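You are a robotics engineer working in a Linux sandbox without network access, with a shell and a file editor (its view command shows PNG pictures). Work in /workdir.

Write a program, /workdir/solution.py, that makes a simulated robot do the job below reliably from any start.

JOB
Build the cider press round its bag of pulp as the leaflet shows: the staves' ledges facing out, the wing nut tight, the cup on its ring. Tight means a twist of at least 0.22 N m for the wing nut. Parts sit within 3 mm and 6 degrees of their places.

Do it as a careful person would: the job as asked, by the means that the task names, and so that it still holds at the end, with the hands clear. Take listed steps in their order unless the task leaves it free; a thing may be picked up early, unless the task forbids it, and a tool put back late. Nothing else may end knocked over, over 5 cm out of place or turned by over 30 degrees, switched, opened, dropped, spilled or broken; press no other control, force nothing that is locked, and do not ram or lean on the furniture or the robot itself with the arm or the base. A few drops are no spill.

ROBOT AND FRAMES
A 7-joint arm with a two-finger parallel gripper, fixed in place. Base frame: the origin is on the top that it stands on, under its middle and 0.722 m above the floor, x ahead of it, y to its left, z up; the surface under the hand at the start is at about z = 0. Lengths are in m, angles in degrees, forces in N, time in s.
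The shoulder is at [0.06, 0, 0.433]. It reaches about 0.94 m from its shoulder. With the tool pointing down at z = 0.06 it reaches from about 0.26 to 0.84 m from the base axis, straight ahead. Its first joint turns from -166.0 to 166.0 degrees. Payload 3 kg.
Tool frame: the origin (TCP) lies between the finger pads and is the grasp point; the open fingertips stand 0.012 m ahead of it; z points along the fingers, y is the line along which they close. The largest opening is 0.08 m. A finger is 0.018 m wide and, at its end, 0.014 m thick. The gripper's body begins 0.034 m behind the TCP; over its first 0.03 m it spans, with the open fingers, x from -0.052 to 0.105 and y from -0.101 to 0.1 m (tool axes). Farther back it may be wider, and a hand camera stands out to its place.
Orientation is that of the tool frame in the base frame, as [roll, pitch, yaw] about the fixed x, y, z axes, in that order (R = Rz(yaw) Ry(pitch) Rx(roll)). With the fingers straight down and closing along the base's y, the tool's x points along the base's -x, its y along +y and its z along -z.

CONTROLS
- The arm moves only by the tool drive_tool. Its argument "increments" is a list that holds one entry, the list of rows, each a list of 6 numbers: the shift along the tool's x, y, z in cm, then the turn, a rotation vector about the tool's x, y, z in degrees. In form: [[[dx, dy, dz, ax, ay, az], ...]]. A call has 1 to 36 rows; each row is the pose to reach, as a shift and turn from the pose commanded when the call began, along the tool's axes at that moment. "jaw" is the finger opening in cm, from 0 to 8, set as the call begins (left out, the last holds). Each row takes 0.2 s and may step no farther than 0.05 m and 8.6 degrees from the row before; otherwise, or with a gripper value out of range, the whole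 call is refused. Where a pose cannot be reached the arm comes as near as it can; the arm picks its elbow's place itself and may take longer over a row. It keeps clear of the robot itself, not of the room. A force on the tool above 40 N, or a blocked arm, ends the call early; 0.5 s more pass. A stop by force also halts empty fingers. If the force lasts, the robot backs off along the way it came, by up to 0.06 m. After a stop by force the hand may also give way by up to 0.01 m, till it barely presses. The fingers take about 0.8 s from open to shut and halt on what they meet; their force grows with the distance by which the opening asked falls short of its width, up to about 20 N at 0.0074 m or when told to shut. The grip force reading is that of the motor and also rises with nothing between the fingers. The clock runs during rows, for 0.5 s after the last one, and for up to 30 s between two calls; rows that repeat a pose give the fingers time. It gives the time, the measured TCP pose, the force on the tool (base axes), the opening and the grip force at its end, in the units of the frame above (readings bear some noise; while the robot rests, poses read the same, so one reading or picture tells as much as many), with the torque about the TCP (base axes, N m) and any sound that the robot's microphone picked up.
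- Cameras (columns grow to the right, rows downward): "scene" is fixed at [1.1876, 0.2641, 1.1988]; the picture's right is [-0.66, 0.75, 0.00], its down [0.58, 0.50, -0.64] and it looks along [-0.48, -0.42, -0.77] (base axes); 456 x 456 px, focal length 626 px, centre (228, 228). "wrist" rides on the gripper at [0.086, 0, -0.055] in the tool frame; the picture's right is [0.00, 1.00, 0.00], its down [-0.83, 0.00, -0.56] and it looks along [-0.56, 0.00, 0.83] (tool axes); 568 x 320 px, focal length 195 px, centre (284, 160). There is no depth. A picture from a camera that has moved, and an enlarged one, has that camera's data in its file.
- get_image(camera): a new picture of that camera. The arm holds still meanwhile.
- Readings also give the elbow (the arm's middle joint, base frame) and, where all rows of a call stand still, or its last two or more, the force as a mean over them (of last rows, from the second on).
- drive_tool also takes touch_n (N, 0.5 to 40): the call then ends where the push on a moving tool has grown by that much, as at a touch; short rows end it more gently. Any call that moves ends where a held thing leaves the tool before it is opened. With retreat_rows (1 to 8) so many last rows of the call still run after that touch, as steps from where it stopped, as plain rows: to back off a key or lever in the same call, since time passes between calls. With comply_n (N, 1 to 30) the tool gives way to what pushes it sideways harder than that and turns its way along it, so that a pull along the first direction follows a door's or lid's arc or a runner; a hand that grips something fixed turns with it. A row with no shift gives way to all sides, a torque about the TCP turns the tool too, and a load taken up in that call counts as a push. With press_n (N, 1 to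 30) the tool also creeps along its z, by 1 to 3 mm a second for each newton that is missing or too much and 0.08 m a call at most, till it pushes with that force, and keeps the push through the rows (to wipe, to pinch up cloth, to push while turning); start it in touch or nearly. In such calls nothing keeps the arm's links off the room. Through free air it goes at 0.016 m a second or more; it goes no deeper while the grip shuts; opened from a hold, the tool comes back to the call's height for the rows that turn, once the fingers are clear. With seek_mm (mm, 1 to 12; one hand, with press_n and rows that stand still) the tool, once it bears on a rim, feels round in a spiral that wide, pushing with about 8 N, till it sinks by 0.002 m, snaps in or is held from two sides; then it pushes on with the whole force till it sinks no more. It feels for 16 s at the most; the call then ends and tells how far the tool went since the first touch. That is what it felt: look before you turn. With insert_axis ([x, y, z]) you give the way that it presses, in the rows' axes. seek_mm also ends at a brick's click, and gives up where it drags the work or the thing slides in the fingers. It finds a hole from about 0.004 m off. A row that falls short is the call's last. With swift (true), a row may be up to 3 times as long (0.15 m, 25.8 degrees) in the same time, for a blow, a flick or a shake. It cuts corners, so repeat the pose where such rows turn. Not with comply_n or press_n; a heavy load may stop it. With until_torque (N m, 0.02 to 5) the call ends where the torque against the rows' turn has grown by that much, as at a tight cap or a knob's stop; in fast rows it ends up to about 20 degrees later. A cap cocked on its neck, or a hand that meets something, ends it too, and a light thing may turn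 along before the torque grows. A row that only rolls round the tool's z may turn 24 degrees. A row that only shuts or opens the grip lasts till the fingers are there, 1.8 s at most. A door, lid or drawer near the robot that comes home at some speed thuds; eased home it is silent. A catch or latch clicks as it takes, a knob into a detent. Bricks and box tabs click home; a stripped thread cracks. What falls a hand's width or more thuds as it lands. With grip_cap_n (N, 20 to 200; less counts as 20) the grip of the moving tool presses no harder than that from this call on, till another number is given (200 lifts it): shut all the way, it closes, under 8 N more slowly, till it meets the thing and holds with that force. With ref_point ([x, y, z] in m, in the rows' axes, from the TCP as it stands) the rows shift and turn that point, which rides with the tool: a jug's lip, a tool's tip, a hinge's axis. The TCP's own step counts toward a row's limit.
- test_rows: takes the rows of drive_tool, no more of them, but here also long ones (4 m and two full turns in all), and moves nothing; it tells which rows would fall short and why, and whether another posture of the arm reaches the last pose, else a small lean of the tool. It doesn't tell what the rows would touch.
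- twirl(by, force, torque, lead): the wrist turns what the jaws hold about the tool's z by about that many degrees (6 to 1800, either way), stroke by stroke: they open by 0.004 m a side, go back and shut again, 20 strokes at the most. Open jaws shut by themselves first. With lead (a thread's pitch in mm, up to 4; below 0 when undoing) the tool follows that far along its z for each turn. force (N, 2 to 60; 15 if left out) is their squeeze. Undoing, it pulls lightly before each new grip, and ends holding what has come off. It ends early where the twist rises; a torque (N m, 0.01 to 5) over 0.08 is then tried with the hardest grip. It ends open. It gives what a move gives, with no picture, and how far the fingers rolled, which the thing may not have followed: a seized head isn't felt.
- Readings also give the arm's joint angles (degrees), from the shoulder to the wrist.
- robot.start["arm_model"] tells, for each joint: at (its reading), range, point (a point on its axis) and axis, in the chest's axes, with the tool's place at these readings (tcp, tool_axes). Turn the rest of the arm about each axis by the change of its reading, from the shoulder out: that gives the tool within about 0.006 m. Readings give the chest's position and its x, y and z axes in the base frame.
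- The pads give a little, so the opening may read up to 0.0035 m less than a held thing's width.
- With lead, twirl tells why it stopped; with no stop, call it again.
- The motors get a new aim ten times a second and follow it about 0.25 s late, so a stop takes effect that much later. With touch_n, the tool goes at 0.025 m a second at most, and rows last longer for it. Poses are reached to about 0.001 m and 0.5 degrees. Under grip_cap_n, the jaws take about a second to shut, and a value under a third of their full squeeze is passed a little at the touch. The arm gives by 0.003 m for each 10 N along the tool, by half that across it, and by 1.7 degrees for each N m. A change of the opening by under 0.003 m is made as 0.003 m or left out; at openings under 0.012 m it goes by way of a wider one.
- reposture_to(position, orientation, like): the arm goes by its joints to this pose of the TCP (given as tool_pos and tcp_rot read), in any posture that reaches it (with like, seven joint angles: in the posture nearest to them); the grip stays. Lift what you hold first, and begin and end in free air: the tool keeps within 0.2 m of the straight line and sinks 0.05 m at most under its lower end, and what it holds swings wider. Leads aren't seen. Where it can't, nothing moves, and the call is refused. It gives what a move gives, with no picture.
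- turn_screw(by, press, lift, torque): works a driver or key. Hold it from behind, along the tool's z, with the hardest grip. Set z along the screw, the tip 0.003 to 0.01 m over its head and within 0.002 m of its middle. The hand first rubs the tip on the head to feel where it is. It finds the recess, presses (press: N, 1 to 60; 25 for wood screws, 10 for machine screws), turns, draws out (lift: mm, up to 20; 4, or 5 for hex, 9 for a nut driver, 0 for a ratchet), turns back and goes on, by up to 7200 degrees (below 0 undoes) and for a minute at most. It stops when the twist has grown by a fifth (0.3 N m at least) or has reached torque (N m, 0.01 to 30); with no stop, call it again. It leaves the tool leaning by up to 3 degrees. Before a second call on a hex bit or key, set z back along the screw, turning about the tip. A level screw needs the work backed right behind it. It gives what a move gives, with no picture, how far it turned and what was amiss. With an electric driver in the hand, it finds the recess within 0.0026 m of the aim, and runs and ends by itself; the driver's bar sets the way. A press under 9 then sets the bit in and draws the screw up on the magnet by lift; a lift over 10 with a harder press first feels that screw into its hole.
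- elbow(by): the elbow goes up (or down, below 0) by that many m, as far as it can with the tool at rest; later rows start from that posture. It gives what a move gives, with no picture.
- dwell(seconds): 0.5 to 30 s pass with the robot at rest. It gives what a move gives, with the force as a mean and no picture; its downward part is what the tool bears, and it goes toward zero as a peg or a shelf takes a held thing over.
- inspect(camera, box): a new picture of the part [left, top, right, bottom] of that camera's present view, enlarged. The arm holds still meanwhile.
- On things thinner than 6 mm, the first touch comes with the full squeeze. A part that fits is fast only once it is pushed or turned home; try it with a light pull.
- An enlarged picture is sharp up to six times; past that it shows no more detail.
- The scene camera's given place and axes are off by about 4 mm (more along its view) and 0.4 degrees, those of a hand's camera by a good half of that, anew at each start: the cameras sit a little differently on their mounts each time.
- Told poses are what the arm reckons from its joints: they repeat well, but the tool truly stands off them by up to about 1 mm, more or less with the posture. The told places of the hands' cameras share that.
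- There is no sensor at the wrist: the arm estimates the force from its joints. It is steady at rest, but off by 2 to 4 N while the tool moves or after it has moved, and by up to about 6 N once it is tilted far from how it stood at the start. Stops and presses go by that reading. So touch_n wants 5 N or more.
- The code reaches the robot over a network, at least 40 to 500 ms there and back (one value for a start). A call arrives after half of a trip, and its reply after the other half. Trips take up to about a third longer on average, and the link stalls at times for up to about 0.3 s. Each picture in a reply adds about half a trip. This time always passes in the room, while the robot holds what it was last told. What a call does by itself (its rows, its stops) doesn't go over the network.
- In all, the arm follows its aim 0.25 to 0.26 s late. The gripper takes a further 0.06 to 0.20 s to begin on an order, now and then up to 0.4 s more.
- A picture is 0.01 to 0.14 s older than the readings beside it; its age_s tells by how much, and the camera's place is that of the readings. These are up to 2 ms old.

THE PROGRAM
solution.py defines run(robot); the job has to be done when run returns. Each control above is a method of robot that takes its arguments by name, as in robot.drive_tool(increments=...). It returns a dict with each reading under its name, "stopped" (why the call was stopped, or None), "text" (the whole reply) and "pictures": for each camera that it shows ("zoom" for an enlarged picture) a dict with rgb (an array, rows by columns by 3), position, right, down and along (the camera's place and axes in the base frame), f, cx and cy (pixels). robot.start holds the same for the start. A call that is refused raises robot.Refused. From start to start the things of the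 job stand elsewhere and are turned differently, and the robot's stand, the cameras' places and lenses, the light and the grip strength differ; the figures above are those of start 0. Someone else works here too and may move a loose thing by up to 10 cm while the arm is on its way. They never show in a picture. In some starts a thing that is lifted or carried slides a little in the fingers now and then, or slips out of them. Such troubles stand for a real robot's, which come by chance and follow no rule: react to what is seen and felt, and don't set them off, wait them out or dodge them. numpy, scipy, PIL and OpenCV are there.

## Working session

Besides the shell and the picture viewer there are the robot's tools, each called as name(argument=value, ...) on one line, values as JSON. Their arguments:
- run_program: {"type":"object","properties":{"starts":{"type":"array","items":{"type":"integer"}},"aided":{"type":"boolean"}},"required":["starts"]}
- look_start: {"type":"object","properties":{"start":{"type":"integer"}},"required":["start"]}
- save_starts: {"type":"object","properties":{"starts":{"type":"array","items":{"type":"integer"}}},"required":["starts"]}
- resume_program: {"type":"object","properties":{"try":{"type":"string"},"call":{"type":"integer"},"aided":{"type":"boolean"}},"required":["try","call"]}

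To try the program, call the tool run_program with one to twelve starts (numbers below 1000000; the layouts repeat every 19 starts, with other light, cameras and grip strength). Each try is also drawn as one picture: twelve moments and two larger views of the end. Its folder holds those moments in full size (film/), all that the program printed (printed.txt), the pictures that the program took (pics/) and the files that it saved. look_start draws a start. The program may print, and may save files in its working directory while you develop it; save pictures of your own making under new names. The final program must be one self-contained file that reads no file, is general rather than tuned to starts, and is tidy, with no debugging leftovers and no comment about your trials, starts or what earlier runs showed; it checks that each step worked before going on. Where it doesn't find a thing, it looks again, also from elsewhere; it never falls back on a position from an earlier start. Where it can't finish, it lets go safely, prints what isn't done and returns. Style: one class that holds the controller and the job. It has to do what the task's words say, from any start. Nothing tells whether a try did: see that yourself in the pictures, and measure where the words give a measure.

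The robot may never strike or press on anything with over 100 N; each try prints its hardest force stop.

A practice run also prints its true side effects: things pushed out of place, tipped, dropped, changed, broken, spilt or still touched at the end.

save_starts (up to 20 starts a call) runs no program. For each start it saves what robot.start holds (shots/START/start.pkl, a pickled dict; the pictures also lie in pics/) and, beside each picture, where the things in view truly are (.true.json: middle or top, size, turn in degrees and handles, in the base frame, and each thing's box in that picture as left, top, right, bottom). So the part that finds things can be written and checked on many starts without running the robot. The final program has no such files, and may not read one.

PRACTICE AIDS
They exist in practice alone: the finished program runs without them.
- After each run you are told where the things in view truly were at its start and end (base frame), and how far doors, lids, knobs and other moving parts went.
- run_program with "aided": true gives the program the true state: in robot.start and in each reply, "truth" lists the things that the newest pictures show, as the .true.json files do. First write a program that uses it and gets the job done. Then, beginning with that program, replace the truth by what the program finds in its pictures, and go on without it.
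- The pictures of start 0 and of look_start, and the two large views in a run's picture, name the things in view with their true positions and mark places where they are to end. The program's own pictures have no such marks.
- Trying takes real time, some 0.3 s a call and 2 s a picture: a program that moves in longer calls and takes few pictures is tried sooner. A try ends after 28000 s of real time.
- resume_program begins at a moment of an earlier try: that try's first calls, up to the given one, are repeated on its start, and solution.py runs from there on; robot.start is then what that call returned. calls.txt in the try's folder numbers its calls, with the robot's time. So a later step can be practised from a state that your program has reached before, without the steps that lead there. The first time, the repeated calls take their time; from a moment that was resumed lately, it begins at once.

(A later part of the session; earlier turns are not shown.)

run_program(starts=[53,54,55,56,57,58,59,60,61,62])

```text
start 53: the program ran to its end; ended at 1447 s after 845 calls; force stops 0; side effects: none; picture: runs/023_start53/film.png
truly, at the start (base frame, m): press stand middle [0.307, 0.346, 0.12], turned -90.0 degrees; stave middle [0.077, 0.735, 0.007], turned -104.0 degrees; stave middle [0.25, 0.807, 0.062], turned 68.0 degrees; stave middle [0.149, 0.773, 0.062], turned 136.0 degrees; stave middle [0.302, 0.543, 0.062], turned -130.0 degrees; stave middle [0.385, 0.731, 0.062], turned -172.0 degrees; stave middle [0.43, 0.474, 0.062], turned 12.0 degrees; stave middle [0.194, 0.772, 0.062], turned 58.0 degrees; stave middle [0.445, 0.399, 0.062], turned 140.0 degrees; hoop middle [0.443, 0.593, 0.017], turned 11.0 degrees; half plate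 middle [0.217, 0.154, 0.023], turned -90.0 degrees; half plate middle [0.272, -0.085, 0.023], turned -80.0 degrees; packing block middle [0.356, 0.154, 0.019], turned -19.0 degrees; packing block middle [0.436, 0.196, 0.019], turned -84.0 degrees; iron disc middle [0.168, 0.247, 0.015], turned -70.0 degrees; enamel cup middle [0.28, 0.003, 0.027], turned -90.0 degrees
truly, at the end (base frame, m): press stand middle [0.307, 0.346, 0.12], turned -90.0 degrees; stave middle [0.264, 0.416, 0.128], turned -135.0 degrees; stave middle [0.35, 0.331, 0.128], turned 45.0 degrees; stave middle [0.367, 0.373, 0.128], turned 90.0 degrees; stave middle [0.247, 0.373, 0.128], turned -90.0 degrees; stave middle [0.35, 0.416, 0.128], turned 136.0 degrees; stave middle [0.306, 0.433, 0.128], turned -180.0 degrees; stave middle [0.307, 0.312, 0.128], turned 0.0 degrees; stave middle [0.265, 0.33, 0.128], turned -45.0 degrees; hoop middle [0.308, 0.373, 0.166], turned -89.0 degrees; half plate middle [0.307, 0.404, 0.169], turned 91.0 degrees; half plate middle [0.309, 0.342, 0.169], turned -89.0 degrees; packing block middle [0.327, 0.374, 0.193], turned 89.0 degrees; packing block middle [0.289, 0.373, 0.193], turned 92.0 degrees; iron disc middle [0.307, 0.373, 0.209], turned -163.0 degrees; enamel cup middle [0.308, 0.255, 0.045], turned -78.0 degrees
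Setback: the hand has too little room at a disc.
The press is built and its wing nut is tight.

start 54: the program ran to its end; ended at 1474 s after 856 calls; force stops 0; side effects: none; picture: runs/023_start54/film.png
truly, at the start (base frame, m): press stand middle [0.296, 0.34, 0.12], turned -91.0 degrees; stave middle [0.142, 0.632, 0.062], turned 146.0 degrees; stave middle [0.185, 0.809, 0.062], turned 52.0 degrees; stave middle [0.273, 0.493, 0.062], turned -116.0 degrees; stave middle [0.431, 0.426, 0.062], turned -36.0 degrees; stave middle [0.223, 0.576, 0.062], turned -58.0 degrees; stave middle [0.34, 0.77, 0.062], turned 22.0 degrees; stave middle [0.141, 0.543, 0.062], turned 32.0 degrees; stave middle [0.266, 0.778, 0.062], turned 115.0 degrees; hoop middle [0.425, 0.619, 0.017], turned -50.0 degrees; half plate middle [0.142, 0.334, 0.023], turned 7.0 degrees; half plate middle [0.226, 0.108, 0.023], turned 172.0 degrees; packing block middle [0.294, 0.132, 0.019], turned -91.0 degrees; packing block middle [0.391, 0.16, 0.019], turned 36.0 degrees; iron disc middle [0.179, -0.02, 0.015], turned -91.0 degrees; enamel cup middle [0.264, -0.119, 0.027], turned -17.0 degrees
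truly, at the end (base frame, m): press stand middle [0.297, 0.34, 0.12], turned -91.0 degrees; stave middle [0.299, 0.427, 0.128], turned 179.0 degrees; stave middle [0.358, 0.366, 0.128], turned 89.0 degrees; stave middle [0.34, 0.324, 0.128], turned 43.0 degrees; stave middle [0.254, 0.325, 0.128], turned -46.0 degrees; stave middle [0.237, 0.368, 0.128], turned -91.0 degrees; stave middle [0.296, 0.306, 0.128], turned -1.0 degrees; stave middle [0.341, 0.409, 0.128], turned 134.0 degrees; stave middle [0.256, 0.411, 0.128], turned -136.0 degrees; hoop middle [0.297, 0.366, 0.166], turned 89.0 degrees; half plate middle [0.297, 0.336, 0.169], turned -92.0 degrees; half plate middle [0.298, 0.397, 0.169], turned 90.0 degrees; packing block middle [0.279, 0.367, 0.193], turned 90.0 degrees; packing block middle [0.316, 0.367, 0.193], turned -91.0 degrees; iron disc middle [0.297, 0.367, 0.209], turned -69.0 degrees; enamel cup middle [0.293, 0.249, 0.045], turned -69.0 degrees
Setback: the hand did not get where it was to go: None.
The press is built and its wing nut is tight.

start 55: the program ran to its end; ended at 926 s after 577 calls; force stops 0; side effects: none; picture: runs/023_start55/film.png
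truly, at the start (base frame, m): press stand middle [0.299, 0.347, 0.12], turned -90.0 degrees; stave middle [0.181, 0.775, 0.062], turned -155.0 degrees; stave middle [0.161, 0.699, 0.062], turned 162.0 degrees; stave middle [0.29, 0.772, 0.062], turned 180.0 degrees; stave middle [0.337, 0.516, 0.062], turned 5.0 degrees; stave middle [0.234, 0.501, 0.062], turned -33.0 degrees; stave middle [0.282, 0.808, 0.062], turned -99.0 degrees; stave middle [0.067, 0.77, 0.007], turned -99.0 degrees; stave middle [0.171, 0.368, 0.062], turned -118.0 degrees; hoop middle [0.422, 0.695, 0.017], turned -108.0 degrees; half plate middle [0.209, 0.156, 0.023], turned -90.0 degrees; half plate middle [0.122, 0.27, 0.021], turned 128.0 degrees; packing block middle [0.301, 0.14, 0.019], turned -90.0 degrees; packing block middle [0.281, -0.017, 0.019], turned -166.0 degrees; iron disc middle [0.256, -0.104, 0.015], turned 113.0 degrees; enamel cup middle [0.406, -0.031, 0.027], turned 100.0 degrees
truly, at the end (base frame, m): press stand middle [0.299, 0.347, 0.12], turned -90.0 degrees; stave middle [0.299, 0.315, 0.128], turned 0.0 degrees; stave middle [0.36, 0.375, 0.128], turned 90.0 degrees; stave middle [0.342, 0.418, 0.128], turned 135.0 degrees; stave middle [0.299, 0.435, 0.128], turned -180.0 degrees; stave middle [0.256, 0.417, 0.128], turned -135.0 degrees; stave middle [0.342, 0.332, 0.128], turned 45.0 degrees; stave middle [0.257, 0.332, 0.128], turned -45.0 degrees; stave middle [0.239, 0.375, 0.128], turned -90.0 degrees; hoop middle [0.3, 0.376, 0.166], turned 90.0 degrees; half plate middle [0.299, 0.345, 0.169], turned -90.0 degrees; half plate middle [0.122, 0.27, 0.021], turned 128.0 degrees; packing block middle [0.301, 0.14, 0.019], turned -90.0 degrees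; packing block middle [0.281, -0.017, 0.019], turned -166.0 degrees; iron disc middle [0.256, -0.104, 0.015], turned 113.0 degrees; enamel cup middle [0.406, -0.031, 0.027], turned 100.0 degrees
Setback: the stave slid in the fingers.
Setback: a part was not where it had been.
Stopped: there is no way to bring a half plate to its place.
Not done: half plate not in its place, block not in its place, block not in its place, disc not in its place, wing nut not in its place, cup not in its place, wing nut not tight.

start 56: the program ran to its end; ended at 1470 s after 909 calls; force stops 0; side effects: none; picture: runs/023_start56/film.png
truly, at the start (base frame, m): press stand middle [0.453, 0.034, 0.12], turned -135.0 degrees; stave middle [0.63, 0.318, 0.062], turned -120.0 degrees; stave middle [0.368, 0.16, 0.062], turned 69.0 degrees; stave middle [0.437, 0.206, 0.062], turned -146.0 degrees; stave middle [0.252, 0.165, 0.016], turned -29.0 degrees; stave middle [0.54, 0.34, 0.062], turned -94.0 degrees; stave middle [0.699, 0.428, 0.062], turned 46.0 degrees; stave middle [0.428, 0.323, 0.016], turned -158.0 degrees; stave middle [0.66, 0.366, 0.062], turned -113.0 degrees; hoop middle [0.797, 0.293, 0.017], turned 20.0 degrees; half plate middle [0.078, -0.241, 0.023], turned -63.0 degrees; half plate middle [0.194, -0.094, 0.023], turned -135.0 degrees; packing block middle [0.281, -0.056, 0.019], turned -80.0 degrees; packing block middle [0.251, 0.051, 0.019], turned 50.0 degrees; iron disc middle [0.38, -0.172, 0.015], turned 23.0 degrees; enamel cup middle [0.19, -0.187, 0.027], turned -135.0 degrees
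truly, at the end (base frame, m): press stand middle [0.454, 0.034, 0.12], turned -136.0 degrees; stave middle [0.517, 0.095, 0.128], turned 134.0 degrees; stave middle [0.475, 0.113, 0.128], turned 179.0 degrees; stave middle [0.473, -0.008, 0.128], turned -1.0 degrees; stave middle [0.414, 0.053, 0.128], turned -91.0 degrees; stave middle [0.432, 0.096, 0.128], turned -136.0 degrees; stave middle [0.431, 0.011, 0.128], turned -46.0 degrees; stave middle [0.535, 0.052, 0.128], turned 89.0 degrees; stave middle [0.517, 0.01, 0.128], turned 44.0 degrees; hoop middle [0.475, 0.052, 0.166], turned -136.0 degrees; half plate middle [0.497, 0.073, 0.169], turned 45.0 degrees; half plate middle [0.453, 0.03, 0.169], turned -137.0 degrees; packing block middle [0.49, 0.038, 0.193], turned 43.0 degrees; packing block middle [0.461, 0.064, 0.193], turned 46.0 degrees; iron disc middle [0.474, 0.052, 0.209], turned -79.0 degrees; enamel cup middle [0.389, -0.03, 0.045], turned -172.0 degrees
Setback: no free way for the arm.
Setback: no free way for the arm.
Setback: no free way for the arm.
Setback: a part was not where it had been.
The press is built and its wing nut is tight.

start 57: the program ran to its end; ended at 1254 s after 843 calls; force stops 0; side effects: none; picture: runs/023_start57/film.png
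truly, at the start (base frame, m): press stand middle [0.39, -0.298, 0.12], turned 179.0 degrees; stave middle [0.863, -0.202, 0.062], turned -141.0 degrees; stave middle [0.489, -0.188, 0.062], turned 172.0 degrees; stave middle [0.526, -0.436, 0.062], turned 2.0 degrees; stave middle [0.622, -0.453, 0.062], turned -120.0 degrees; stave middle [0.596, -0.068, 0.007], turned 180.0 degrees; stave middle [0.751, -0.128, 0.053], turned -167.0 degrees; stave middle [0.708, -0.386, 0.062], turned 76.0 degrees; stave middle [0.537, -0.07, 0.007], turned -28.0 degrees; hoop middle [0.816, -0.361, 0.017], turned 86.0 degrees; half plate middle [0.2, -0.204, 0.023], turned 179.0 degrees; half plate middle [0.118, -0.203, 0.023], turned 179.0 degrees; packing block middle [-0.005, -0.281, 0.019], turned -7.0 degrees; packing block middle [0.142, -0.363, 0.019], turned 113.0 degrees; iron disc middle [0.03, -0.181, 0.015], turned 179.0 degrees; enamel cup middle [0.327, -0.141, 0.027], turned -73.0 degrees
truly, at the end (base frame, m): press stand middle [0.389, -0.298, 0.12], turned 179.0 degrees; stave middle [0.356, -0.298, 0.128], turned -91.0 degrees; stave middle [0.458, -0.343, 0.128], turned 44.0 degrees; stave middle [0.373, -0.341, 0.128], turned -46.0 degrees; stave middle [0.477, -0.3, 0.128], turned 89.0 degrees; stave middle [0.46, -0.257, 0.128], turned 134.0 degrees; stave middle [0.418, -0.239, 0.128], turned 179.0 degrees; stave middle [0.416, -0.359, 0.128], turned -1.0 degrees; stave middle [0.375, -0.255, 0.128], turned -136.0 degrees; hoop middle [0.416, -0.299, 0.166], turned -1.0 degrees; half plate middle [0.387, -0.299, 0.169], turned 178.0 degrees; half plate middle [0.447, -0.299, 0.169], turned -1.0 degrees; packing block middle [0.419, -0.281, 0.193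], turned 179.0 degrees; packing block middle [0.418, -0.32, 0.193], turned 178.0 degrees; iron disc middle [0.417, -0.299, 0.209], turned 107.0 degrees; enamel cup middle [0.299, -0.298, 0.045], turned 59.0 degrees
Setback: the hoop slid in the fingers.
Setback: a hoop does not sit as it should.
Setback: the block slid in the fingers.
The press is built and its wing nut is tight.

start 58: the program ran to its end; ended at 1886 s after 1010 calls; force stops 0; side effects: none; picture: runs/023_start58/film.png
truly, at the start (base frame, m): press stand middle [0.291, 0.252, 0.12], turned -91.0 degrees; stave middle [0.151, 0.363, 0.062], turned -87.0 degrees; stave middle [0.275, 0.6, 0.062], turned -80.0 degrees; stave middle [0.409, 0.333, 0.062], turned -107.0 degrees; stave middle [0.134, 0.279, 0.062], turned 82.0 degrees; stave middle [0.154, 0.672, 0.062], turned -146.0 degrees; stave middle [0.282, 0.681, 0.062], turned -180.0 degrees; stave middle [0.06, 0.488, 0.007], turned 106.0 degrees; stave middle [0.217, 0.669, 0.062], turned -57.0 degrees; hoop middle [0.419, 0.589, 0.017], turned 19.0 degrees; half plate middle [0.198, 0.062, 0.023], turned -91.0 degrees; half plate middle [0.197, -0.02, 0.023], turned -91.0 degrees; packing block middle [0.277, -0.011, 0.019], turned -90.0 degrees; packing block middle [0.323, 0.096, 0.019], turned 6.0 degrees; iron disc middle [0.048, 0.274, 0.006], turned -62.0 degrees; enamel cup middle [0.264, -0.153, 0.027], turned -35.0 degrees
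truly, at the end (base frame, m): press stand middle [0.292, 0.251, 0.12], turned -91.0 degrees; stave middle [0.335, 0.321, 0.128], turned 134.0 degrees; stave middle [0.231, 0.28, 0.128], turned -91.0 degrees; stave middle [0.25, 0.323, 0.128], turned -136.0 degrees; stave middle [0.249, 0.237, 0.128], turned -46.0 degrees; stave middle [0.293, 0.339, 0.128], turned 179.0 degrees; stave middle [0.291, 0.218, 0.128], turned -1.0 degrees; stave middle [0.334, 0.235, 0.128], turned 44.0 degrees; stave middle [0.352, 0.278, 0.128], turned 89.0 degrees; hoop middle [0.292, 0.278, 0.166], turned -90.0 degrees; half plate middle [0.291, 0.248, 0.169], turned -91.0 degrees; half plate middle [0.292, 0.31, 0.169], turned 89.0 degrees; packing block middle [0.312, 0.277, 0.193], turned 87.0 degrees; packing block middle [0.272, 0.279, 0.193], turned 89.0 degrees; iron disc middle [0.291, 0.278, 0.209], turned -55.0 degrees; enamel cup middle [0.291, 0.16, 0.045], turned -74.0 degrees
Setback: the stave slipped out of the fingers.
Setback: the half plate slipped out of the fingers.
Setback: a cup does not sit as it should.
The press is built and its wing nut is tight.

start 59: the program ran to its end; ended at 1420 s after 978 calls; force stops 0; side effects: none; picture: runs/023_start59/film.png
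truly, at the start (base frame, m): press stand middle [0.152, 0.377, 0.118], turned 159.0 degrees; stave middle [0.137, 0.699, 0.062], turned -136.0 degrees; stave middle [0.331, 0.771, 0.062], turned 49.0 degrees; stave middle [0.268, 0.782, 0.062], turned 2.0 degrees; stave middle [0.201, 0.775, 0.062], turned 0.0 degrees; stave middle [0.201, 0.648, 0.062], turned -74.0 degrees; stave middle [0.39, 0.529, 0.062], turned -136.0 degrees; stave middle [0.391, 0.426, 0.062], turned 139.0 degrees; stave middle [0.375, 0.473, 0.062], turned 90.0 degrees; hoop middle [0.348, 0.647, 0.017], turned -90.0 degrees; half plate middle [0.188, 0.206, 0.023], turned -102.0 degrees; half plate middle [0.195, 0.082, 0.023], turned -90.0 degrees; packing block middle [0.355, 0.353, 0.019], turned 77.0 degrees; packing block middle [0.392, 0.156, 0.019], turned 70.0 degrees; iron disc middle [0.294, -0.092, 0.015], turned 28.0 degrees; enamel cup middle [0.307, 0.184, 0.027], turned -108.0 degrees
truly, at the end (base frame, m): press stand middle [0.149, 0.376, 0.118], turned 159.0 degrees; stave middle [0.195, 0.423, 0.127], turned 159.0 degrees; stave middle [0.117, 0.388, 0.124], turned -111.0 degrees; stave middle [0.152, 0.31, 0.126], turned -21.0 degrees; stave middle [0.23, 0.345, 0.128], turned 69.0 degrees; stave middle [0.118, 0.342, 0.124], turned -66.0 degrees; stave middle [0.198, 0.311, 0.127], turned 24.0 degrees; stave middle [0.149, 0.422, 0.125], turned -157.0 degrees; stave middle [0.229, 0.391, 0.128], turned 114.0 degrees; hoop middle [0.172, 0.366, 0.165], turned -21.0 degrees; half plate middle [0.142, 0.377, 0.167], turned 159.0 degrees; half plate middle [0.2, 0.355, 0.168], turned -21.0 degrees; packing block middle [0.165, 0.347, 0.191], turned 157.0 degrees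; packing block middle [0.179, 0.384, 0.192], turned 159.0 degrees; iron disc middle [0.171, 0.366, 0.207], turned 27.0 degrees; enamel cup middle [0.071, 0.406, 0.041], turned -4.0 degrees
Setback: the fingers met something on their way to a stave.
Setback: the stave slid in the fingers.
Setback: the hoop slid in the fingers.
Setback: a hoop does not sit as it should.
Setback: a block does not sit as it should.
Setback: the disc slipped out of the fingers.
Setback: the wing nut slipped out of the fingers.
Setback: the wing nut slipped out of the fingers.
The press is built and its wing nut is tight.

start 60: the program ran to its end; ended at 1190 s after 806 calls; force stops 0; side effects: none; picture: runs/023_start60/film.png
truly, at the start (base frame, m): press stand middle [0.376, 0.208, 0.117], turned 145.0 degrees; stave middle [0.712, 0.418, 0.062], turned -50.0 degrees; stave middle [0.637, 0.179, 0.062], turned 83.0 degrees; stave middle [0.585, 0.059, 0.062], turned 49.0 degrees; stave middle [0.64, 0.039, 0.062], turned 38.0 degrees; stave middle [0.841, 0.412, 0.062], turned -3.0 degrees; stave middle [0.807, 0.457, 0.062], turned -65.0 degrees; stave middle [0.585, 0.486, 0.016], turned -147.0 degrees; stave middle [0.563, 0.14, 0.062], turned 16.0 degrees; hoop middle [0.812, 0.228, 0.017], turned -62.0 degrees; half plate middle [0.329, 0.033, 0.023], turned -135.0 degrees; half plate middle [0.517, -0.018, 0.023], turned 55.0 degrees; packing block middle [0.383, -0.043, 0.019], turned -135.0 degrees; packing block middle [0.394, -0.158, 0.019], turned 47.0 degrees; iron disc middle [0.191, -0.194, 0.015], turned 61.0 degrees; enamel cup middle [0.262, -0.065, 0.027], turned 177.0 degrees
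truly, at the end (base frame, m): press stand middle [0.375, 0.21, 0.117], turned 145.0 degrees; stave middle [0.348, 0.229, 0.123], turned -125.0 degrees; stave middle [0.363, 0.145, 0.125], turned -35.0 degrees; stave middle [0.338, 0.184, 0.124], turned -80.0 degrees; stave middle [0.432, 0.244, 0.125], turned 145.0 degrees; stave middle [0.457, 0.205, 0.126], turned 100.0 degrees; stave middle [0.447, 0.16, 0.127], turned 55.0 degrees; stave middle [0.387, 0.254, 0.123], turned -170.0 degrees; stave middle [0.408, 0.135, 0.127], turned 10.0 degrees; hoop middle [0.396, 0.197, 0.163], turned 145.0 degrees; half plate middle [0.421, 0.178, 0.168], turned -35.0 degrees; half plate middle [0.371, 0.213, 0.165], turned 145.0 degrees; packing block middle [0.384, 0.179, 0.19], turned 149.0 degrees; packing block middle [0.406, 0.212, 0.19], turned 145.0 degrees; iron disc middle [0.395, 0.197, 0.206], turned 38.0 degrees; enamel cup middle [0.304, 0.26, 0.038], turned -54.0 degrees
The press is built and its wing nut is tight.

start 61: the program ran to its end; ended at 1306 s after 865 calls; force stops 0; side effects: none; picture: runs/023_start61/film.png
truly, at the start (base frame, m): press stand middle [0.472, 0.158, 0.12], turned 104.0 degrees; stave middle [0.732, 0.325, 0.062], turned -96.0 degrees; stave middle [0.73, 0.502, 0.062], turned -27.0 degrees; stave middle [0.642, 0.244, 0.062], turned -120.0 degrees; stave middle [0.664, 0.07, 0.062], turned 81.0 degrees; stave middle [0.572, 0.484, 0.007], turned 19.0 degrees; stave middle [0.769, 0.376, 0.062], turned 121.0 degrees; stave middle [0.691, 0.491, 0.062], turned -21.0 degrees; stave middle [0.677, 0.336, 0.062], turned -130.0 degrees; hoop middle [0.815, 0.196, 0.017], turned 172.0 degrees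; half plate middle [0.324, 0.028, 0.023], turned -134.0 degrees; half plate middle [0.267, -0.03, 0.023], turned -134.0 degrees; packing block middle [0.376, -0.236, 0.019], turned 42.0 degrees; packing block middle [0.47, -0.108, 0.019], turned -128.0 degrees; iron disc middle [0.171, -0.192, 0.015], turned 50.0 degrees; enamel cup middle [0.264, -0.123, 0.027], turned -134.0 degrees
truly, at the end (base frame, m): press stand middle [0.474, 0.156, 0.12], turned 105.0 degrees; stave middle [0.496, 0.071, 0.128], turned 14.0 degrees; stave middle [0.466, 0.188, 0.128], turned -166.0 degrees; stave middle [0.429, 0.16, 0.128], turned -120.0 degrees; stave middle [0.45, 0.078, 0.128], turned -30.0 degrees; stave middle [0.512, 0.182, 0.128], turned 149.0 degrees; stave middle [0.533, 0.099, 0.128], turned 60.0 degrees; stave middle [0.423, 0.114, 0.128], turned -75.0 degrees; stave middle [0.54, 0.145, 0.128], turned 105.0 degrees; hoop middle [0.481, 0.131, 0.166], turned -75.0 degrees; half plate middle [0.475, 0.159, 0.169], turned 105.0 degrees; half plate middle [0.49, 0.1, 0.169], turned -75.0 degrees; packing block middle [0.5, 0.134, 0.193], turned 105.0 degrees; packing block middle [0.464, 0.121, 0.193], turned -77.0 degrees; iron disc middle [0.482, 0.129, 0.209], turned -83.0 degrees; enamel cup middle [0.453, 0.24, 0.045], turned -83.0 degrees
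Setback: the half plate slipped out of the fingers.
Not done: block not in its place.

start 62: the program ran to its end; ended at 681 s after 499 calls; force stops 0; side effects: none; picture: runs/023_start62/film.png
truly, at the start (base frame, m): press stand middle [0.393, -0.304, 0.12], turned 180.0 degrees; stave middle [0.862, -0.275, 0.062], turned -173.0 degrees; stave middle [0.84, -0.225, 0.062], turned -105.0 degrees; stave middle [0.498, -0.068, 0.007], turned -13.0 degrees; stave middle [0.55, -0.268, 0.062], turned 109.0 degrees; stave middle [0.74, -0.163, 0.062], turned -74.0 degrees; stave middle [0.841, -0.313, 0.062], turned 47.0 degrees; stave middle [0.569, -0.094, 0.011], turned -44.0 degrees; stave middle [0.397, -0.166, 0.062], turned -17.0 degrees; hoop middle [0.643, -0.407, 0.017], turned 166.0 degrees; half plate middle [0.268, -0.134, 0.023], turned -180.0 degrees; half plate middle [0.144, -0.248, 0.023], turned 102.0 degrees; packing block middle [0.065, -0.343, 0.019], turned -89.0 degrees; packing block middle [0.126, -0.425, 0.019], turned 177.0 degrees; iron disc middle [-0.065, -0.236, 0.015], turned -169.0 degrees; enamel cup middle [0.011, -0.242, 0.027], turned 7.0 degrees
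truly, at the end (base frame, m): press stand middle [0.393, -0.304, 0.12], turned 180.0 degrees; stave middle [0.935, -0.274, 0.016], turned 150.0 degrees; stave middle [0.36, -0.303, 0.128], turned -90.0 degrees; stave middle [0.377, -0.347, 0.128], turned -45.0 degrees; stave middle [0.481, -0.304, 0.128], turned 90.0 degrees; stave middle [0.42, -0.365, 0.128], turned 0.0 degrees; stave middle [0.463, -0.347, 0.128], turned 45.0 degrees; stave middle [0.421, -0.244, 0.128], turned 180.0 degrees; stave middle [0.464, -0.262, 0.128], turned 135.0 degrees; hoop middle [0.643, -0.407, 0.017], turned 166.0 degrees; half plate middle [0.268, -0.134, 0.022], turned -180.0 degrees; half plate middle [0.144, -0.248, 0.023], turned 102.0 degrees; packing block middle [0.065, -0.343, 0.019], turned -89.0 degrees; iron disc middle [-0.065, -0.236, 0.015], turned -169.0 degrees; enamel cup middle [0.011, -0.242, 0.027], turned 7.0 degrees; wing nut middle [-0.027, -0.348, 0.022], turned -114.0 degrees
Setback: a part was not where it had been.
Setback: the stave slid in the fingers.
Setback: the stave slipped out of the fingers.
Setback: the stave slipped out of the fingers.
Stopped: there is no way to bring a stave to its place.
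Not done: stave not in its place, hoop not in its place, half plate not in its place, half plate not in its place, block not in its place, block not in its place, disc not in its place, wing nut not in its place, cup not in its place, wing nut not tight.
```

```bash
cd /workdir; export OMP_NUM_THREADS=1 OPENBLAS_NUM_THREADS=1; grep -v "view \|round\|likeness" runs/023_start55/log.txt | tail -12 | cut -c1-200; echo; grep "final" runs/023_start61/log.txt | grep -v stave| cut -c1-170; grep "in seat" runs/023_start61/log.txt | sed -n 9,16p | cut -c1-170; ls runs/023_start55/*.pk | grep state | tail -1
```

```text
  stand moved [ 0.09  0.95  0.26  0.   -0.18  7.56] support 0.83 118.79
  held half plate change [ 0.06 -0.06  0.   -0.72 -2.69 -0.48] support [0.71, 0.72] 40.54 0.0133
  stand moved [ 0.21 -0.21 -0.23  0.02 -0.09 -1.21] support 0.88 99.62
  line up [ 0.29 -0.16  0.32] [ 0.47 -0.07 -0.34]
  feel stopped in row 34: TOUCH short [-1.42  0.62  5.12] force [ 1.4 -1.3  0.4]
  seated? [-1.3  -0.29  1.12] 0 0
  stand moved [ 0.04  0.38  0.01 -0.31 -0.33  0.99] support 0.72 230.4
  in seat [  1.8   0.5 147.9][-0.6 -0.9  0. ] [0.0016, 1.07] [0.78, 0.78] 68.05
## state 10 time 925.2 cpu 114
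Stopped: there is no way to bring a half plate to its place.
Not done: half plate not in its place, block not in its place, block not in its place, disc not in its place, wing nut not in its place, cup not in its place, wing nut not tight.
## state 11 time 925.2 cpu 122

  final hoop [ -0.1  -0.2 148.9][   0.8   -0.  -179.5] [0.0003, 0.9] 0.64 375.07
  final half plate [ -1.4  -0.9 146.2][   0.8    0.  -179.7] [0.0011, 0.88] 0.68 92.19
  final half plate [  1.4  -0.6 146.4][ 0.2 -0.3  0.7] [0.0006, 0.75] 0.69 102.75
  final wing nut [  0.4   0.5 205.4][  -0.4    0.2 -171.3] [0.0006, 0.42] 0.76 212.48
  final cup [115.2  -0.2  19. ][ 0.6 -0.   0.1] [0.0019, 0.62] 0.66 143.53
  final disc [ -0.7  -0.2 193.4][ -0.6   0.4 159.6] [0.0009, 0.76] 0.71 82.43
  final block [ -0.  -19.5 172.6][   0.5    0.3 -179.1] [0.0011, 1.07] 0.76 91.39
  final block [ -3.9  19.3 173.1][-0.7 -0.  -1.6] [0.004, 1.7] 0.76 98.35
  in seat [ -1.3  -0.3 150.2][  -0.1   -0.2 -179.4] [0.0018, 0.63] [0.81, 0.79] 94.84
  in seat [  1.4  -0.7 146.2][0.2 0.1 0.2] [0.0009, 0.26] [0.84, 0.84] 46.72
  in seat [ -0.4  -0.4 146.5][   0.5   -0.3 -179.8] [0.0006, 0.57] [0.84, 0.84] 64.22
  in seat [ -1.3  19.1 173.8][-0.3 -0.1 -0.3] [0.0013, 0.46] [0.8, 0.8] 33.65
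  in seat [  0.9 -18.9 173.4][  -0.1    0.3 -179.4] [0.001, 0.68] [0.78, 0.79] 33.55
  in seat [ -0.6  -0.2 194.9][ -0.1  -0.1 160.1] [0.0009, 0.12] [0.79, 0.78] 37.72
  in seat [  1.    0.5 215.8][-0.1 -0.6 -6.1] [0.0005, 0.58] [0.82, 0.22] 77.49
  in seat [  0.1   0.1 214.9][-0.2  0.2 -6. ] [0.0001, 0.26] [0.83, 0.39, 0.33, 0.28] 79.24
runs/023_start55/state11.pk
```

```bash
cd /workdir; export OMP_NUM_THREADS=1 OPENBLAS_NUM_THREADS=1
cat > tools/drift.py <<'E'
import re,glob,sys,numpy as np
np.set_printoptions(suppress=True,precision=1,linewidth=200)
def nums(s): return np.array(list(map(float,re.findall(r'-?\d+\.?\d*',s)))[:6])
for f in sorted(sum([glob.glob('/workdir/runs/%s*/log.txt'%r) for r in sys.argv[1:]],[])):
    L=open(f).read().split('\n'); cur=None; P={}; F={}; tq=0
    for l in L:
        m=re.match(r'== \d+ (.*?) (seat|stage|DRAG)',l)
        if m: cur=m[1]
        if l.startswith('  in seat') and cur in('block','half plate','disc') and 'None' not in l: P.setdefault(cur,[]).append(nums(l))
        m=re.match(r'  final (block|half plate|disc) (.*)',l)
        if m: F.setdefault(m[1],[]).append(nums(m[2]))
        if 'turned' in l: tq=max(tq,nums(l)[5])
    if not F: continue
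    out=f.split('/')[3]+' tq %.2f'%tq
    for n in('block','half plate','disc'):
        out+=' | '
        for a in sorted(F[n],key=lambda a:a[1] if n=='block' else abs(a[5])):
            if n not in P: continue
            p=min(P[n][::-1],key=lambda p:abs(p[1]-a[1]) if n=='block' else abs((p[5]-a[5]+180)%360-180))
            d=(a[5]-p[5]+90)%180-90
            out+='(%4.1f>%4.1f y%4.1f r%4.1f)'%(p[0],a[0],a[1]-p[1],d) if n!='disc' else 'z %.1f>%.1f'%(p[2],a[2])
    print(out)
E
python3 tools/drift.py 019 021 023; grep -n "block" dev/p4_shapes.py dev/p4b_grips.py | cut -c1-220
```

```text
019_start22 tq 1.04 | ( 0.3> 1.1 y 0.8 r-0.2)(-1.2>-0.4 y-0.5 r-0.9) | ( 1.5> 1.6 y 0.3 r-0.2)( 0.7> 0.7 y-0.4 r-0.6) | 
019_start24 tq 0.64 | ( 0.4> 0.4 y 0.8 r 0.4)(-0.3>-0.3 y 0.2 r 0.5) | ( 0.4> 0.5 y 0.4 r 0.0)(-1.5>-1.6 y-0.4 r 0.1) | z 194.3>193.5
019_start26 tq 0.69 | (-1.8>-2.6 y-0.3 r 0.4)( 0.0>-0.9 y-0.4 r 0.3) | ( 0.6> 0.5 y-0.2 r 0.1)(-1.3>-2.2 y-0.2 r-0.3) | z 194.3>193.6
019_start28 tq 0.89 | (-1.5>-2.1 y 0.1 r 0.1)(-0.6>-0.5 y 2.2 r-1.5) | ( 1.5> 1.1 y 0.5 r 0.3)(-1.4>-2.2 y 0.7 r 0.1) | z 194.4>192.9
019_start29 tq 0.71 | (-0.3>-0.4 y 0.0 r 0.4)( 1.9> 2.1 y-0.9 r 0.6) | ( 1.4> 1.6 y 1.0 r 0.0)(-1.7>-2.0 y 0.3 r 0.2) | z 193.9>193.7
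019_start30 tq 0.72 | ( 0.9> 0.8 y 0.1 r 0.0)(-0.4> 0.4 y 0.1 r-1.5) | ( 1.2> 1.6 y-1.5 r 0.0)(-1.5>-1.4 y-0.2 r-0.1) | z 194.1>193.7
021_start43 tq 0.55 | ( 0.7> 1.3 y 0.4 r-0.2)( 0.4> 0.6 y 0.1 r 0.0) | ( 1.8> 2.3 y 0.3 r 0.1)(-1.8>-0.8 y 0.1 r-0.3) | z 195.2>193.3
023_start53 tq 0.80 | (-0.2> 0.2 y 0.7 r 1.2)(-0.1>-0.5 y 1.5 r-1.2) | ( 1.2> 1.8 y 0.5 r 0.2)(-2.2>-1.8 y-0.4 r 0.3) | z 193.8>193.5
023_start54 tq 0.71 | ( 0.4> 0.6 y 0.3 r 0.3)(-0.0>-0.2 y-0.1 r 0.7) | ( 1.6> 2.0 y 0.0 r-0.2)(-1.7>-0.8 y-0.2 r 0.2) | z 194.3>193.5
023_start56 tq 0.73 | ( 0.4> 1.9 y 0.1 r 1.4)( 0.2>-0.2 y 2.4 r-0.3) | ( 0.9> 2.4 y 1.2 r-0.5)(-1.7>-1.6 y 0.5 r 0.4) | z 194.3>193.2
023_start57 tq 0.92 | (-1.0>-0.8 y 0.1 r-0.4)(-0.6>-1.0 y 0.7 r-0.8) | ( 1.0> 1.5 y-0.5 r 0.0)(-0.8>-0.5 y 0.0 r 0.3) | z 195.7>193.7
023_start58 tq 0.75 | ( 0.2> 0.8 y 0.0 r-0.1)(-0.0> 1.2 y 0.6 r-1.0) | ( 1.2> 1.6 y-0.4 r 0.6)(-2.0>-1.9 y 0.0 r 0.6) | z 194.0>193.4
023_start59 tq 0.89 | (-0.5>-0.2 y 0.0 r 0.4)(-0.5>-0.1 y39.3 r-2.0) | ( 3.3> 3.2 y 1.6 r-0.7)(-0.7>-1.0 y 1.2 r-0.1) | z 194.7>193.7
023_start60 tq 0.72 | ( 1.1> 0.6 y 0.4 r 0.3)( 0.4>-0.5 y 1.7 r 2.7) | ( 2.4> 2.4 y 0.2 r 0.3)(-0.2>-0.6 y 0.1 r 0.2) | z 194.4>193.7
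023_start61 tq 0.71 | ( 0.9>-0.0 y-0.6 r 0.3)(-1.3>-3.9 y 0.2 r-1.3) | ( 1.4> 1.4 y 0.1 r 0.5)(-0.4>-1.4 y-0.5 r 0.1) | z 194.9>193.4
dev/p4_shapes.py:47:    "block": make_shape([box(-43, 43, -10, 10, 0, 20)]),
dev/p4b_grips.py:57:    elif name == "block":
dev/p4b_grips.py:105:    *[seat("block", yaw, (0, 19, 174), 180, [(0, 4, 55), (0, 0, 8)]) for yaw in (0, 180)],
```

```bash
cd /workdir; export OMP_NUM_THREADS=1 OPENBLAS_NUM_THREADS=1; sed -n '/^def seat/,$p' dev/p4b_grips.py | head -42
cat > dev/t_drift.py <<'E'
import sys; sys.path.insert(0,'/workdir/dev')
from t_views import *
import re
np.set_printoptions(suppress=True,precision=1,linewidth=190,legacy='1.25')
rng=np.random.default_rng(0)
run=glob.glob('runs/%s*'%sys.argv[1])[0]; L=open(run+'/log.txt').read().split('\n'); on=False; cur=''
for k,l in enumerate(L):
    m=re.match(r'== \d+ (.*?) (seat|stage|DRAG)',l)
    if m: cur=m[1]; on=on or cur=='block'
    if on and re.match('  feel|    turned True',l) and '-v' in sys.argv: print('      ',l[:110])
    if on and l.startswith('  stand moved'):
        n=int(re.search(r'view (\d+)',L[k+1])[1]); v,T,O,tag=getview(run,n); S=T[0]; out=''
        for b in sorted([t for t in O if t.name=='block' and gap(t.pose,S.pose)[0]<.2 and t.pose[2,3]>.15],key=lambda t:(inverse(S.pose)@t.pose)[1,3]):
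            f=refit(make_thing('block',b.pose),[v],[t for t in O if t is not b]+[S],leeway(1.5,.1,.1,2),rng); r=inverse(S.pose)@f.pose
            out+=' [%4.1f %5.1f %5.1f s%.2f]'%(r[0,3]*1e3,r[1,3]*1e3,(bearing(r[:3,0])+90)%180-90,f.support)
        if out: print(n,cur,out)
E
python3 dev/t_drift.py 023_start61
```

```text
def seat(name, yaw, place, symmetry, *ways):
    """Where a part belongs in the stand's frame, and the ways there as offsets from that place."""
    def at(offset):
        return turn(Z, yaw) @ pose(np.add(place, offset) * MM)

    return Record(name=name, pose=at(0), ways=[[at(offset) for offset in [*way, 0]] for way in ways],
                  twins=[turn(Z, a) for a in range(0, 360, symmetry)])


LEAFLET = [
    *[seat("stave", yaw, (60.7, 0, 65.5), 360, [(3, 0, 112), (0, 0, 22)], [(22, 0, 45), (0, 0, 22)])
      for yaw in (0, 90, 180, 270, 45, 135, 225, 315)],
    seat("hoop", 0, (0, 0, 148.5), 180, [(0, 0, 90), (0, 0, 28)]),
    *[seat("half plate", yaw, (0.8, 0, 146.5), 360, [(4, 0, 60), (0.4, 0, 29)]) for yaw in (0, 180)],
    *[seat("block", yaw, (0, 19, 174), 180, [(0, 4, 55), (0, 0, 8)]) for yaw in (0, 180)],
    seat("disc", 0, (0, 0, 194), 20, [(0, 0, 60), (0, 0, 33)]),
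    seat("wing nut", 0, (0, 0, 216), 30, [(0, 0, 44), (0, 0, 11)]),
    seat("cup", 0, (117, 0, 18.5), 5, *[[far * heading(side) + 70 * Z, near * heading(side) + 3.5 * Z, 3.5 * Z]
                                        for near, far, sides in ((32, 45, (0, -30, 30)), (34, 60, (-55, 55)), (46, 78, (-77, 77)))
                                        for side in sides]),
]


def site(at, ways=None, seat=None, stations=None):
    """A pose at which a part lies or is to lie, with what is known of how the hand can serve it there."""
    return Record(pose=at, ways=ways, seat=seat, stations={} if stations is None else stations)


def squared(at):
    """The attitude, turned by the least that brings one of its axes upright."""
    up = at[:3, np.abs(at[2, :3]).argmax()]
    return pose(axes=Rotation.align_vectors([Z * np.sign(up[2])], [up])[0].as_matrix() @ at[:3, :3])


def presses(name, at, count, rng):
    """Ways to press on a part's top and so drag it: tool pose, opening and whether it can turn the part.

    First come those with both fingertips far apart, then that many by chance with one.
    """
    corners = SHAPES[name].corners
    heights = carry(squared(at) if gap(squared(at), at)[1] < 25 else at, corners)[:, 2]
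    top = carry(at, corners[heights > heights.max() - 2 * MM])
150 block  [-1.2  19.7  -0.2 s0.80]
159 block  [-3.2  18.5  -0.1 s0.72]
161 block  [-2.1  18.7  -0.4 s0.73]
163 block  [-0.8  19.0  -0.3 s0.65]
164 block  [ 0.5 -18.6   0.6 s0.80] [-3.0  19.8  -1.7 s0.72]
170 disc  [ 1.7 -17.7   0.9 s0.34] [-2.0  20.6  -0.5 s0.50]
172 disc  [ 0.5 -18.8   0.9 s0.33] [-2.0  19.4  -2.0 s0.35]
174 disc  [ 0.4 -19.0   0.6 s0.36] [-2.1  19.6  -1.7 s0.34]
175 disc  [ 0.1 -19.0   1.0 s0.78] [-1.8  19.7  -1.3 s0.65]
181 wing nut  [-0.3 -19.7   2.5 s0.58] [-3.9  18.6  -2.2 s0.50]
183 wing nut  [ 0.8 -18.5   0.8 s0.42] [-2.9  19.5  -2.7 s0.54]
185 wing nut  [ 1.1 -18.4   0.9 s0.35] [-2.6  19.7  -2.6 s0.54]
186 wing nut  [ 0.0 -19.1   1.7 s0.73] [-3.5  19.4  -1.1 s0.72]
188 wing nut  [ 2.7 -19.3   1.1 s0.50] [ 0.7  18.8  -0.4 s0.43]
190 wing nut  [-0.0 -18.8   0.4 s0.67] [-3.2  19.1  -2.1 s0.52]
192 wing nut  [-0.3 -18.9   0.5 s0.72] [ 0.0  18.9  -1.9 s0.42]
194 wing nut  [-0.3 -19.0   0.5 s0.66] [-3.0  18.9  -2.2 s0.54]
196 wing nut  [-0.1 -19.0   0.8 s0.68] [-2.8  18.8  -2.0 s0.46]
198 wing nut  [-0.1 -19.0   0.5 s0.63] [-2.9  18.9  -2.3 s0.46]
200 wing nut  [-0.2 -18.9   0.4 s0.65] [-2.9  18.9  -2.1 s0.46]
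202 wing nut  [-0.1 -18.9   0.5 s0.59] [-3.2  18.9  -2.1 s0.50]
204 wing nut  [-0.2 -19.0   0.4 s0.64] [-3.1  18.9  -2.2 s0.52]
206 wing nut  [-0.2 -19.1   0.4 s0.63] [-3.0  18.7  -1.9 s0.46]
208 wing nut  [-0.0 -19.2   1.1 s0.71] [-0.4  18.9  -2.9 s0.35]
214 cup  [ 3.0 -19.8   1.2 s0.00] [ 0.5  18.2   0.2 s0.00]
216 cup  [-0.0 -18.6   0.8 s0.00] [-2.3  19.4  -0.2 s0.00]
218 cup  [ 0.9 -18.8   0.7 s0.00] [-1.3  19.2  -0.3 s0.00]
219 cup  [ 1.4 -19.0   0.6 s0.48] [-0.6  19.4  -1.2 s0.48]
```

```bash
cd /workdir; ls pics | tr '\n' ' '; echo; ls data | grep -v "survey\|found" | tr '\n' ' '; echo; awk '/\[view 150\]/,/\[view 166\]/' runs/023_start61/log.txt | grep -v "view \|round\|likeness" | cut -c1-220
```

```text
a.png hold019.png hold021.png m.png map.png sk.png views.png 
mats.pk mounts.pk 
  in seat [ -1.3  19.1 173.8][-0.3 -0.1 -0.3] [0.0013, 0.46] [0.8, 0.8] 33.65
## state 12 time 730.2 cpu 57
== 730 block DRAG [ 375.4 -237.1    9. ][   0.     0.  -138.2] to [ 340.9 -264.7   42.4][-180.    10.   131.8] 0.05 [ -17.   42.   -7.  130.  128.    1. -102.] 1.0
   swing off 7.5 [-34.  27.  11. 140. 117. -10. -94.] [ -35.   27.   11.  138.  123.  -10. -102.] None
  confirm block [ 375.1 -236.1    9. ][   0.     0.  -138.5] moved [0.001, 0.31] support 0.74 37.22
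  confirm block [ 375.  -236.1    9. ][   0.     0.  -138.5] moved [0.0002, 0.0218] support 0.83 86.5
  feel stopped in row 12: TOUCH short [-0.46  1.47  5.02] force [ 1.4  1.1 -0.3]
  dragged None [0.2 2.  8.5]
  confirm block [ 336.7 -258.6    9. ][   0.     0.  -138.7] moved [0.001, 0.24] support 0.85 37.23
== 753 block seat [ 336.7 -258.6    9. ][   0.     0.  -138.7] grip [34.  0. 21.][-180.  -30. -180.] [-93.  46.  33. 143.  42.   8.  30.] [-24.  16.  29. 140.  37.  38.  48.] 1.0 cpu 61
  confirm block [ 338.  -258.7    9. ][   0.     0.  -138.5] moved [0.0014, 0.19] support 0.83 33.47
  confirm block [ 337.9 -258.6    9. ][   0.     0.  -138.6] moved [0.0002, 0.0245] support 0.89 67.29
  feel None short [0.62 0.43 0.7 ] force [-0.8  0.3 -1.9]
  gripped 0.0192 0.02 30.6 [-0.9  0.4 -1.7]
  held block change [ 0.91  0.39  0.42 -1.51 -7.25 -5.69] support [0.71, 0.8] 25.9 0.0192
  drop seat caution 1.0 room 0.0027 [-21.  15.  26. 140.  38.  39.  48.]
   swing off 3.87 [-100.   -9.   42.  148.   45.   55.   49.] [-103.   -9.   46.  148.   46.   55.   48.] None
   swing off 5.14 [ 14.   6. -10. 139.  42.  49.  48.] [ 20.   7. -15. 139.  43.  49.  48.] None
  held block change [-0.11  0.14 -0.07  1.6   0.36  3.68] support [0.76, 0.76] 25.9 0.0192
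  stand moved [-1.92  0.74 -0.07 -0.05 -0.08 -1.9 ] support 0.66 52.32
  held block change [ 0.08 -0.01  0.    0.27 -0.59  0.23] support [0.75, 0.79] 25.9 0.0192
  stand moved [ 0.18  0.24 -0.37 -0.03  0.1   3.52] support 0.55 43.78
  line up [-0.25 -0.46  0.37] [-0.36 -0.05 -0.21]
  held block change [ 0.01  0.36 -0.    2.14 -0.45  5.49] support [0.78, 0.8] 29.6 0.0192
  stand moved [ 0.11 -0.12 -0.01  0.01 -0.01 -0.66] support 0.57 38.39
  line up [-0.34  0.3   0.09] [ 0.12  0.11 -0.49]
  feel stopped in row 13: TOUCH short [0.01 1.04 3.34] force [0.3 0.2 0. ]
  seated? [-0.54  1.2  -0.66] 0 0
  stand moved [-0.21  0.17 -0.27 -0.03 -0.13 -6.32] support 0.76 115.75
  in seat [  0.9 -18.9 173.4][  -0.1    0.3 -179.4] [0.001, 0.68] [0.78, 0.79] 33.55
## state 13 time 789.7 cpu 62
== 790 disc seat [ 170.6 -193.3    9. ][ 0.   0.  44.6] grip [ 0.  0. 15.][180. -10.  20.] [ -88.   44.    7.  144. -147.   -1. -180.] [ 103.   35.  -75.  146.   44.   36. -114.] 1.0 cpu 63
   swing off 16.98 [-18.   1. -24. 146. -56.  23. -63.] [-35.   1.  -7. 146. -56.  23. -63.] None
  confirm disc [ 171.2 -191.8    9. ][ 0.   0.  43.3] moved [0.0016, 1.33] support 0.84 39.0
```

```bash
cd /workdir; export OMP_NUM_THREADS=1 OPENBLAS_NUM_THREADS=1; grep -n '"mat"' -B6 -A3 dev/p4_shapes.py | cut -c1-200 | head -40; cat dev/build.py
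```

```text
35-            carry(shift(54, 0, 16.5), lathe((4.2, -9), (9, -4), (9, 4), (4.2, 9), sides=16))]
36-    return make_shape([lathe((15, 0), (15, 26)), *around(wing, 2)],
37-                      circles=[(0, 26, 6.3, 1), (0, 0, 6.3, -1)], piece=5)
38-
39-
40-SHAPES = {
41:    "mat": mat_shape(),
42-    "stand": stand_shape(),
43-    "stave": stave_shape(),
44-    "hoop": make_shape([*tube(65.3, 68.5, 0, 16, 48), *around([box(68.5, 90, -7, 7, 0, 16)], 2)]),
"""build.py [final] [extra part ...]: writes solution.py"""
import sys,re,ast
final='final' in sys.argv; extra=[a for a in sys.argv[1:] if a!='final']
parts=['p1_geom']+([] if final else ['dbg'])+['p2_arm','p3_vision','p4_shapes','p4b_grips','p5_find','p6_control','p7_plan','p8_job']+extra
src=''.join(open('/workdir/dev/%s.py'%p).read() for p in parts)
if final: src=''.join(l for l in src.splitlines(True) if not re.match(r'\s*log(_\w+)?\(',l))
ast.parse(src); open('/workdir/solution.py','w').write(src); print(len(src.splitlines()),'lines')
```

```bash
cd /workdir; sed -n '/^def mat_shape/,/^def /p' dev/p4_shapes.py | cut -c1-200
cat > dev/leaf.py <<'E'


def run(robot):
    job=CiderPress(robot); job.move(shift(z=max(0,0.38-job.tool[2,3]))@job.aim); views=job.survey(); job.find_mat(views)
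    job.things+=find_parts(job.missing(),views,job.table_cells(),job.things,job.mat,job.random)
    P=job.mat.shape.corners; P=P[P[:,2]>0.02]; print(P)
    top,bot=P[P[:,2]>P[:,2].max()-.01],job.mat.shape.corners
    for k,(x,y,z) in enumerate([(-0.33,-0.12,0.05),(-0.25,-0.12,0.05),(-0.1,-0.12,0.05)]):
        p=carry(job.mat.pose,np.array([x,y,z])); n=job.mat.pose[:3,:3]@unit(np.array([0,.7,.7]))
        if job.face(p,[p+d*n for d in (.22,.27,.32)],[0,-.5,-1]):
            for j,b in enumerate(([0,0,568,320],[190,107,378,213])):
                pic=robot.inspect(camera='wrist',box=b)['pictures']['zoom']
    pickle.dump((job.mat.pose,job.mount),open('mat.pk','wb'))
E
python3 dev/build.py leaf; grep -n "^import" dev/dbg.py
```

```text
def mat_shape():
    """The green mat with the rack and the leaflet that stand on it."""
    ribs = [box(162 + 66 * k, 203 + 66 * k, y - 3.3, y + 3.3, 9, 25) for k in range(4) for y in (136, 157.4, 204, 225.4)]
    leaflet = [(x, y, z) for x in (-410, 11) for y, z in ((-62, 13), (-218, 285), (-221, 283), (-65, 9))]
    easel = [(x, y, z) for x in (-410, 11) for y, z in ((-70, 9), (-259, 9), (-215, 270))]
    return make_shape([box(-469, 469, -259, 259, 0, 9), *ribs, leaflet], [easel], piece=12, grain=7, above=11)


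def stave_shape():
2165 lines
1:import pickle, os, time, warnings
8:import builtins,sys
```

look_start(start=3)

```text
time: 0.0
tool_pos: [0.3526, 0.2718, 0.3706]
tcp_rot: [179.9, 0.0, -180.0]
ft_force: [0.0, 0.0, 0.0]
ft_torque: [0.0, 0.0, 0.0]
width: 0.0799
grip_force: 0.0
joint angles: [41.4, -21.3, 1.5, 150.7, 0.8, 50.6, 42.2]
elbow: [0.0301, -0.0239, 0.7571]
chest position: [0.0, -0.0, 0.4331]
chest axes: [[1.0, 0.0, 0.0], [0.0, 1.0, 0.0], [0.0, 0.0, 1.0]]
pictures: runs/024_start3/pics/000_scene.png, runs/024_start3/pics/000_wrist.png
```

```bash
cd /workdir; sed -i 's/\[(-0.33,-0.12,0.05),(-0.25,-0.12,0.05),(-0.1,-0.12,0.05)\]/[(-0.35,-0.094,0.068),(-0.2,-0.094,0.068),(-0.05,-0.094,0.068)]/; s/; print(P)//; s/\[0,.7,.7\]/[0,.75,.66]/' dev/leaf.py; python3 dev/build.py leaf
```

```text
2165 lines
```

run_program(starts=[3], aided=true)

```text
start 3: the program ran to its end; ended at 71 s after 50 calls; force stops 0; side effects: none; picture: runs/025_start3/film.png
truly, at the start (base frame, m): press stand middle [0.376, 0.208, 0.117], turned 145.0 degrees; stave middle [0.712, 0.418, 0.062], turned -50.0 degrees; stave middle [0.637, 0.179, 0.062], turned 83.0 degrees; stave middle [0.585, 0.059, 0.062], turned 49.0 degrees; stave middle [0.64, 0.039, 0.062], turned 38.0 degrees; stave middle [0.841, 0.412, 0.062], turned -3.0 degrees; stave middle [0.807, 0.457, 0.062], turned -65.0 degrees; stave middle [0.585, 0.486, 0.016], turned -147.0 degrees; stave middle [0.563, 0.14, 0.062], turned 16.0 degrees; hoop middle [0.812, 0.228, 0.017], turned -62.0 degrees; half plate middle [0.329, 0.033, 0.023], turned -135.0 degrees; half plate middle [0.517, -0.018, 0.023], turned 55.0 degrees; packing block middle [0.383, -0.043, 0.019], turned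 -135.0 degrees; packing block middle [0.394, -0.158, 0.019], turned 47.0 degrees; iron disc middle [0.191, -0.194, 0.015], turned 61.0 degrees; enamel cup middle [0.262, -0.065, 0.027], turned 177.0 degrees
truly, at the end (base frame, m): press stand middle [0.376, 0.208, 0.117], turned 145.0 degrees; stave middle [0.712, 0.418, 0.062], turned -50.0 degrees; stave middle [0.637, 0.179, 0.062], turned 83.0 degrees; stave middle [0.585, 0.059, 0.062], turned 49.0 degrees; stave middle [0.64, 0.039, 0.062], turned 38.0 degrees; stave middle [0.841, 0.412, 0.062], turned -3.0 degrees; stave middle [0.807, 0.457, 0.062], turned -65.0 degrees; stave middle [0.585, 0.486, 0.016], turned -147.0 degrees; stave middle [0.563, 0.14, 0.062], turned 16.0 degrees; hoop middle [0.812, 0.228, 0.017], turned -62.0 degrees; half plate middle [0.517, -0.018, 0.023], turned 55.0 degrees; packing block middle [0.383, -0.043, 0.019], turned -135.0 degrees; packing block middle [0.394, -0.158, 0.019], turned 47.0 degrees; iron disc middle [0.191, -0.194, 0.015], turned 61.0 degrees; enamel cup middle [0.262, -0.065, 0.027], turned 177.0 degrees; wing nut middle [0.286, -0.264, 0.022], turned -137.0 degrees
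```

```bash
cd /workdir; python3 -c "
import cv2,glob,numpy as np
F=sorted(glob.glob('runs/025_start3/pics/*.png'))[-6:]; print(F)
I=[cv2.imread(f) for f in F]; cv2.imwrite('pics/views.png',np.vstack([np.hstack(I[k:k+2]) for k in (0,2,4)]))"
```

```text
['runs/025_start3/pics/050_zoom.png', 'runs/025_start3/pics/051_zoom.png', 'runs/025_start3/pics/055_zoom.png', 'runs/025_start3/pics/056_zoom.png', 'runs/025_start3/pics/059_zoom.png', 'runs/025_start3/pics/060_zoom.png']
```

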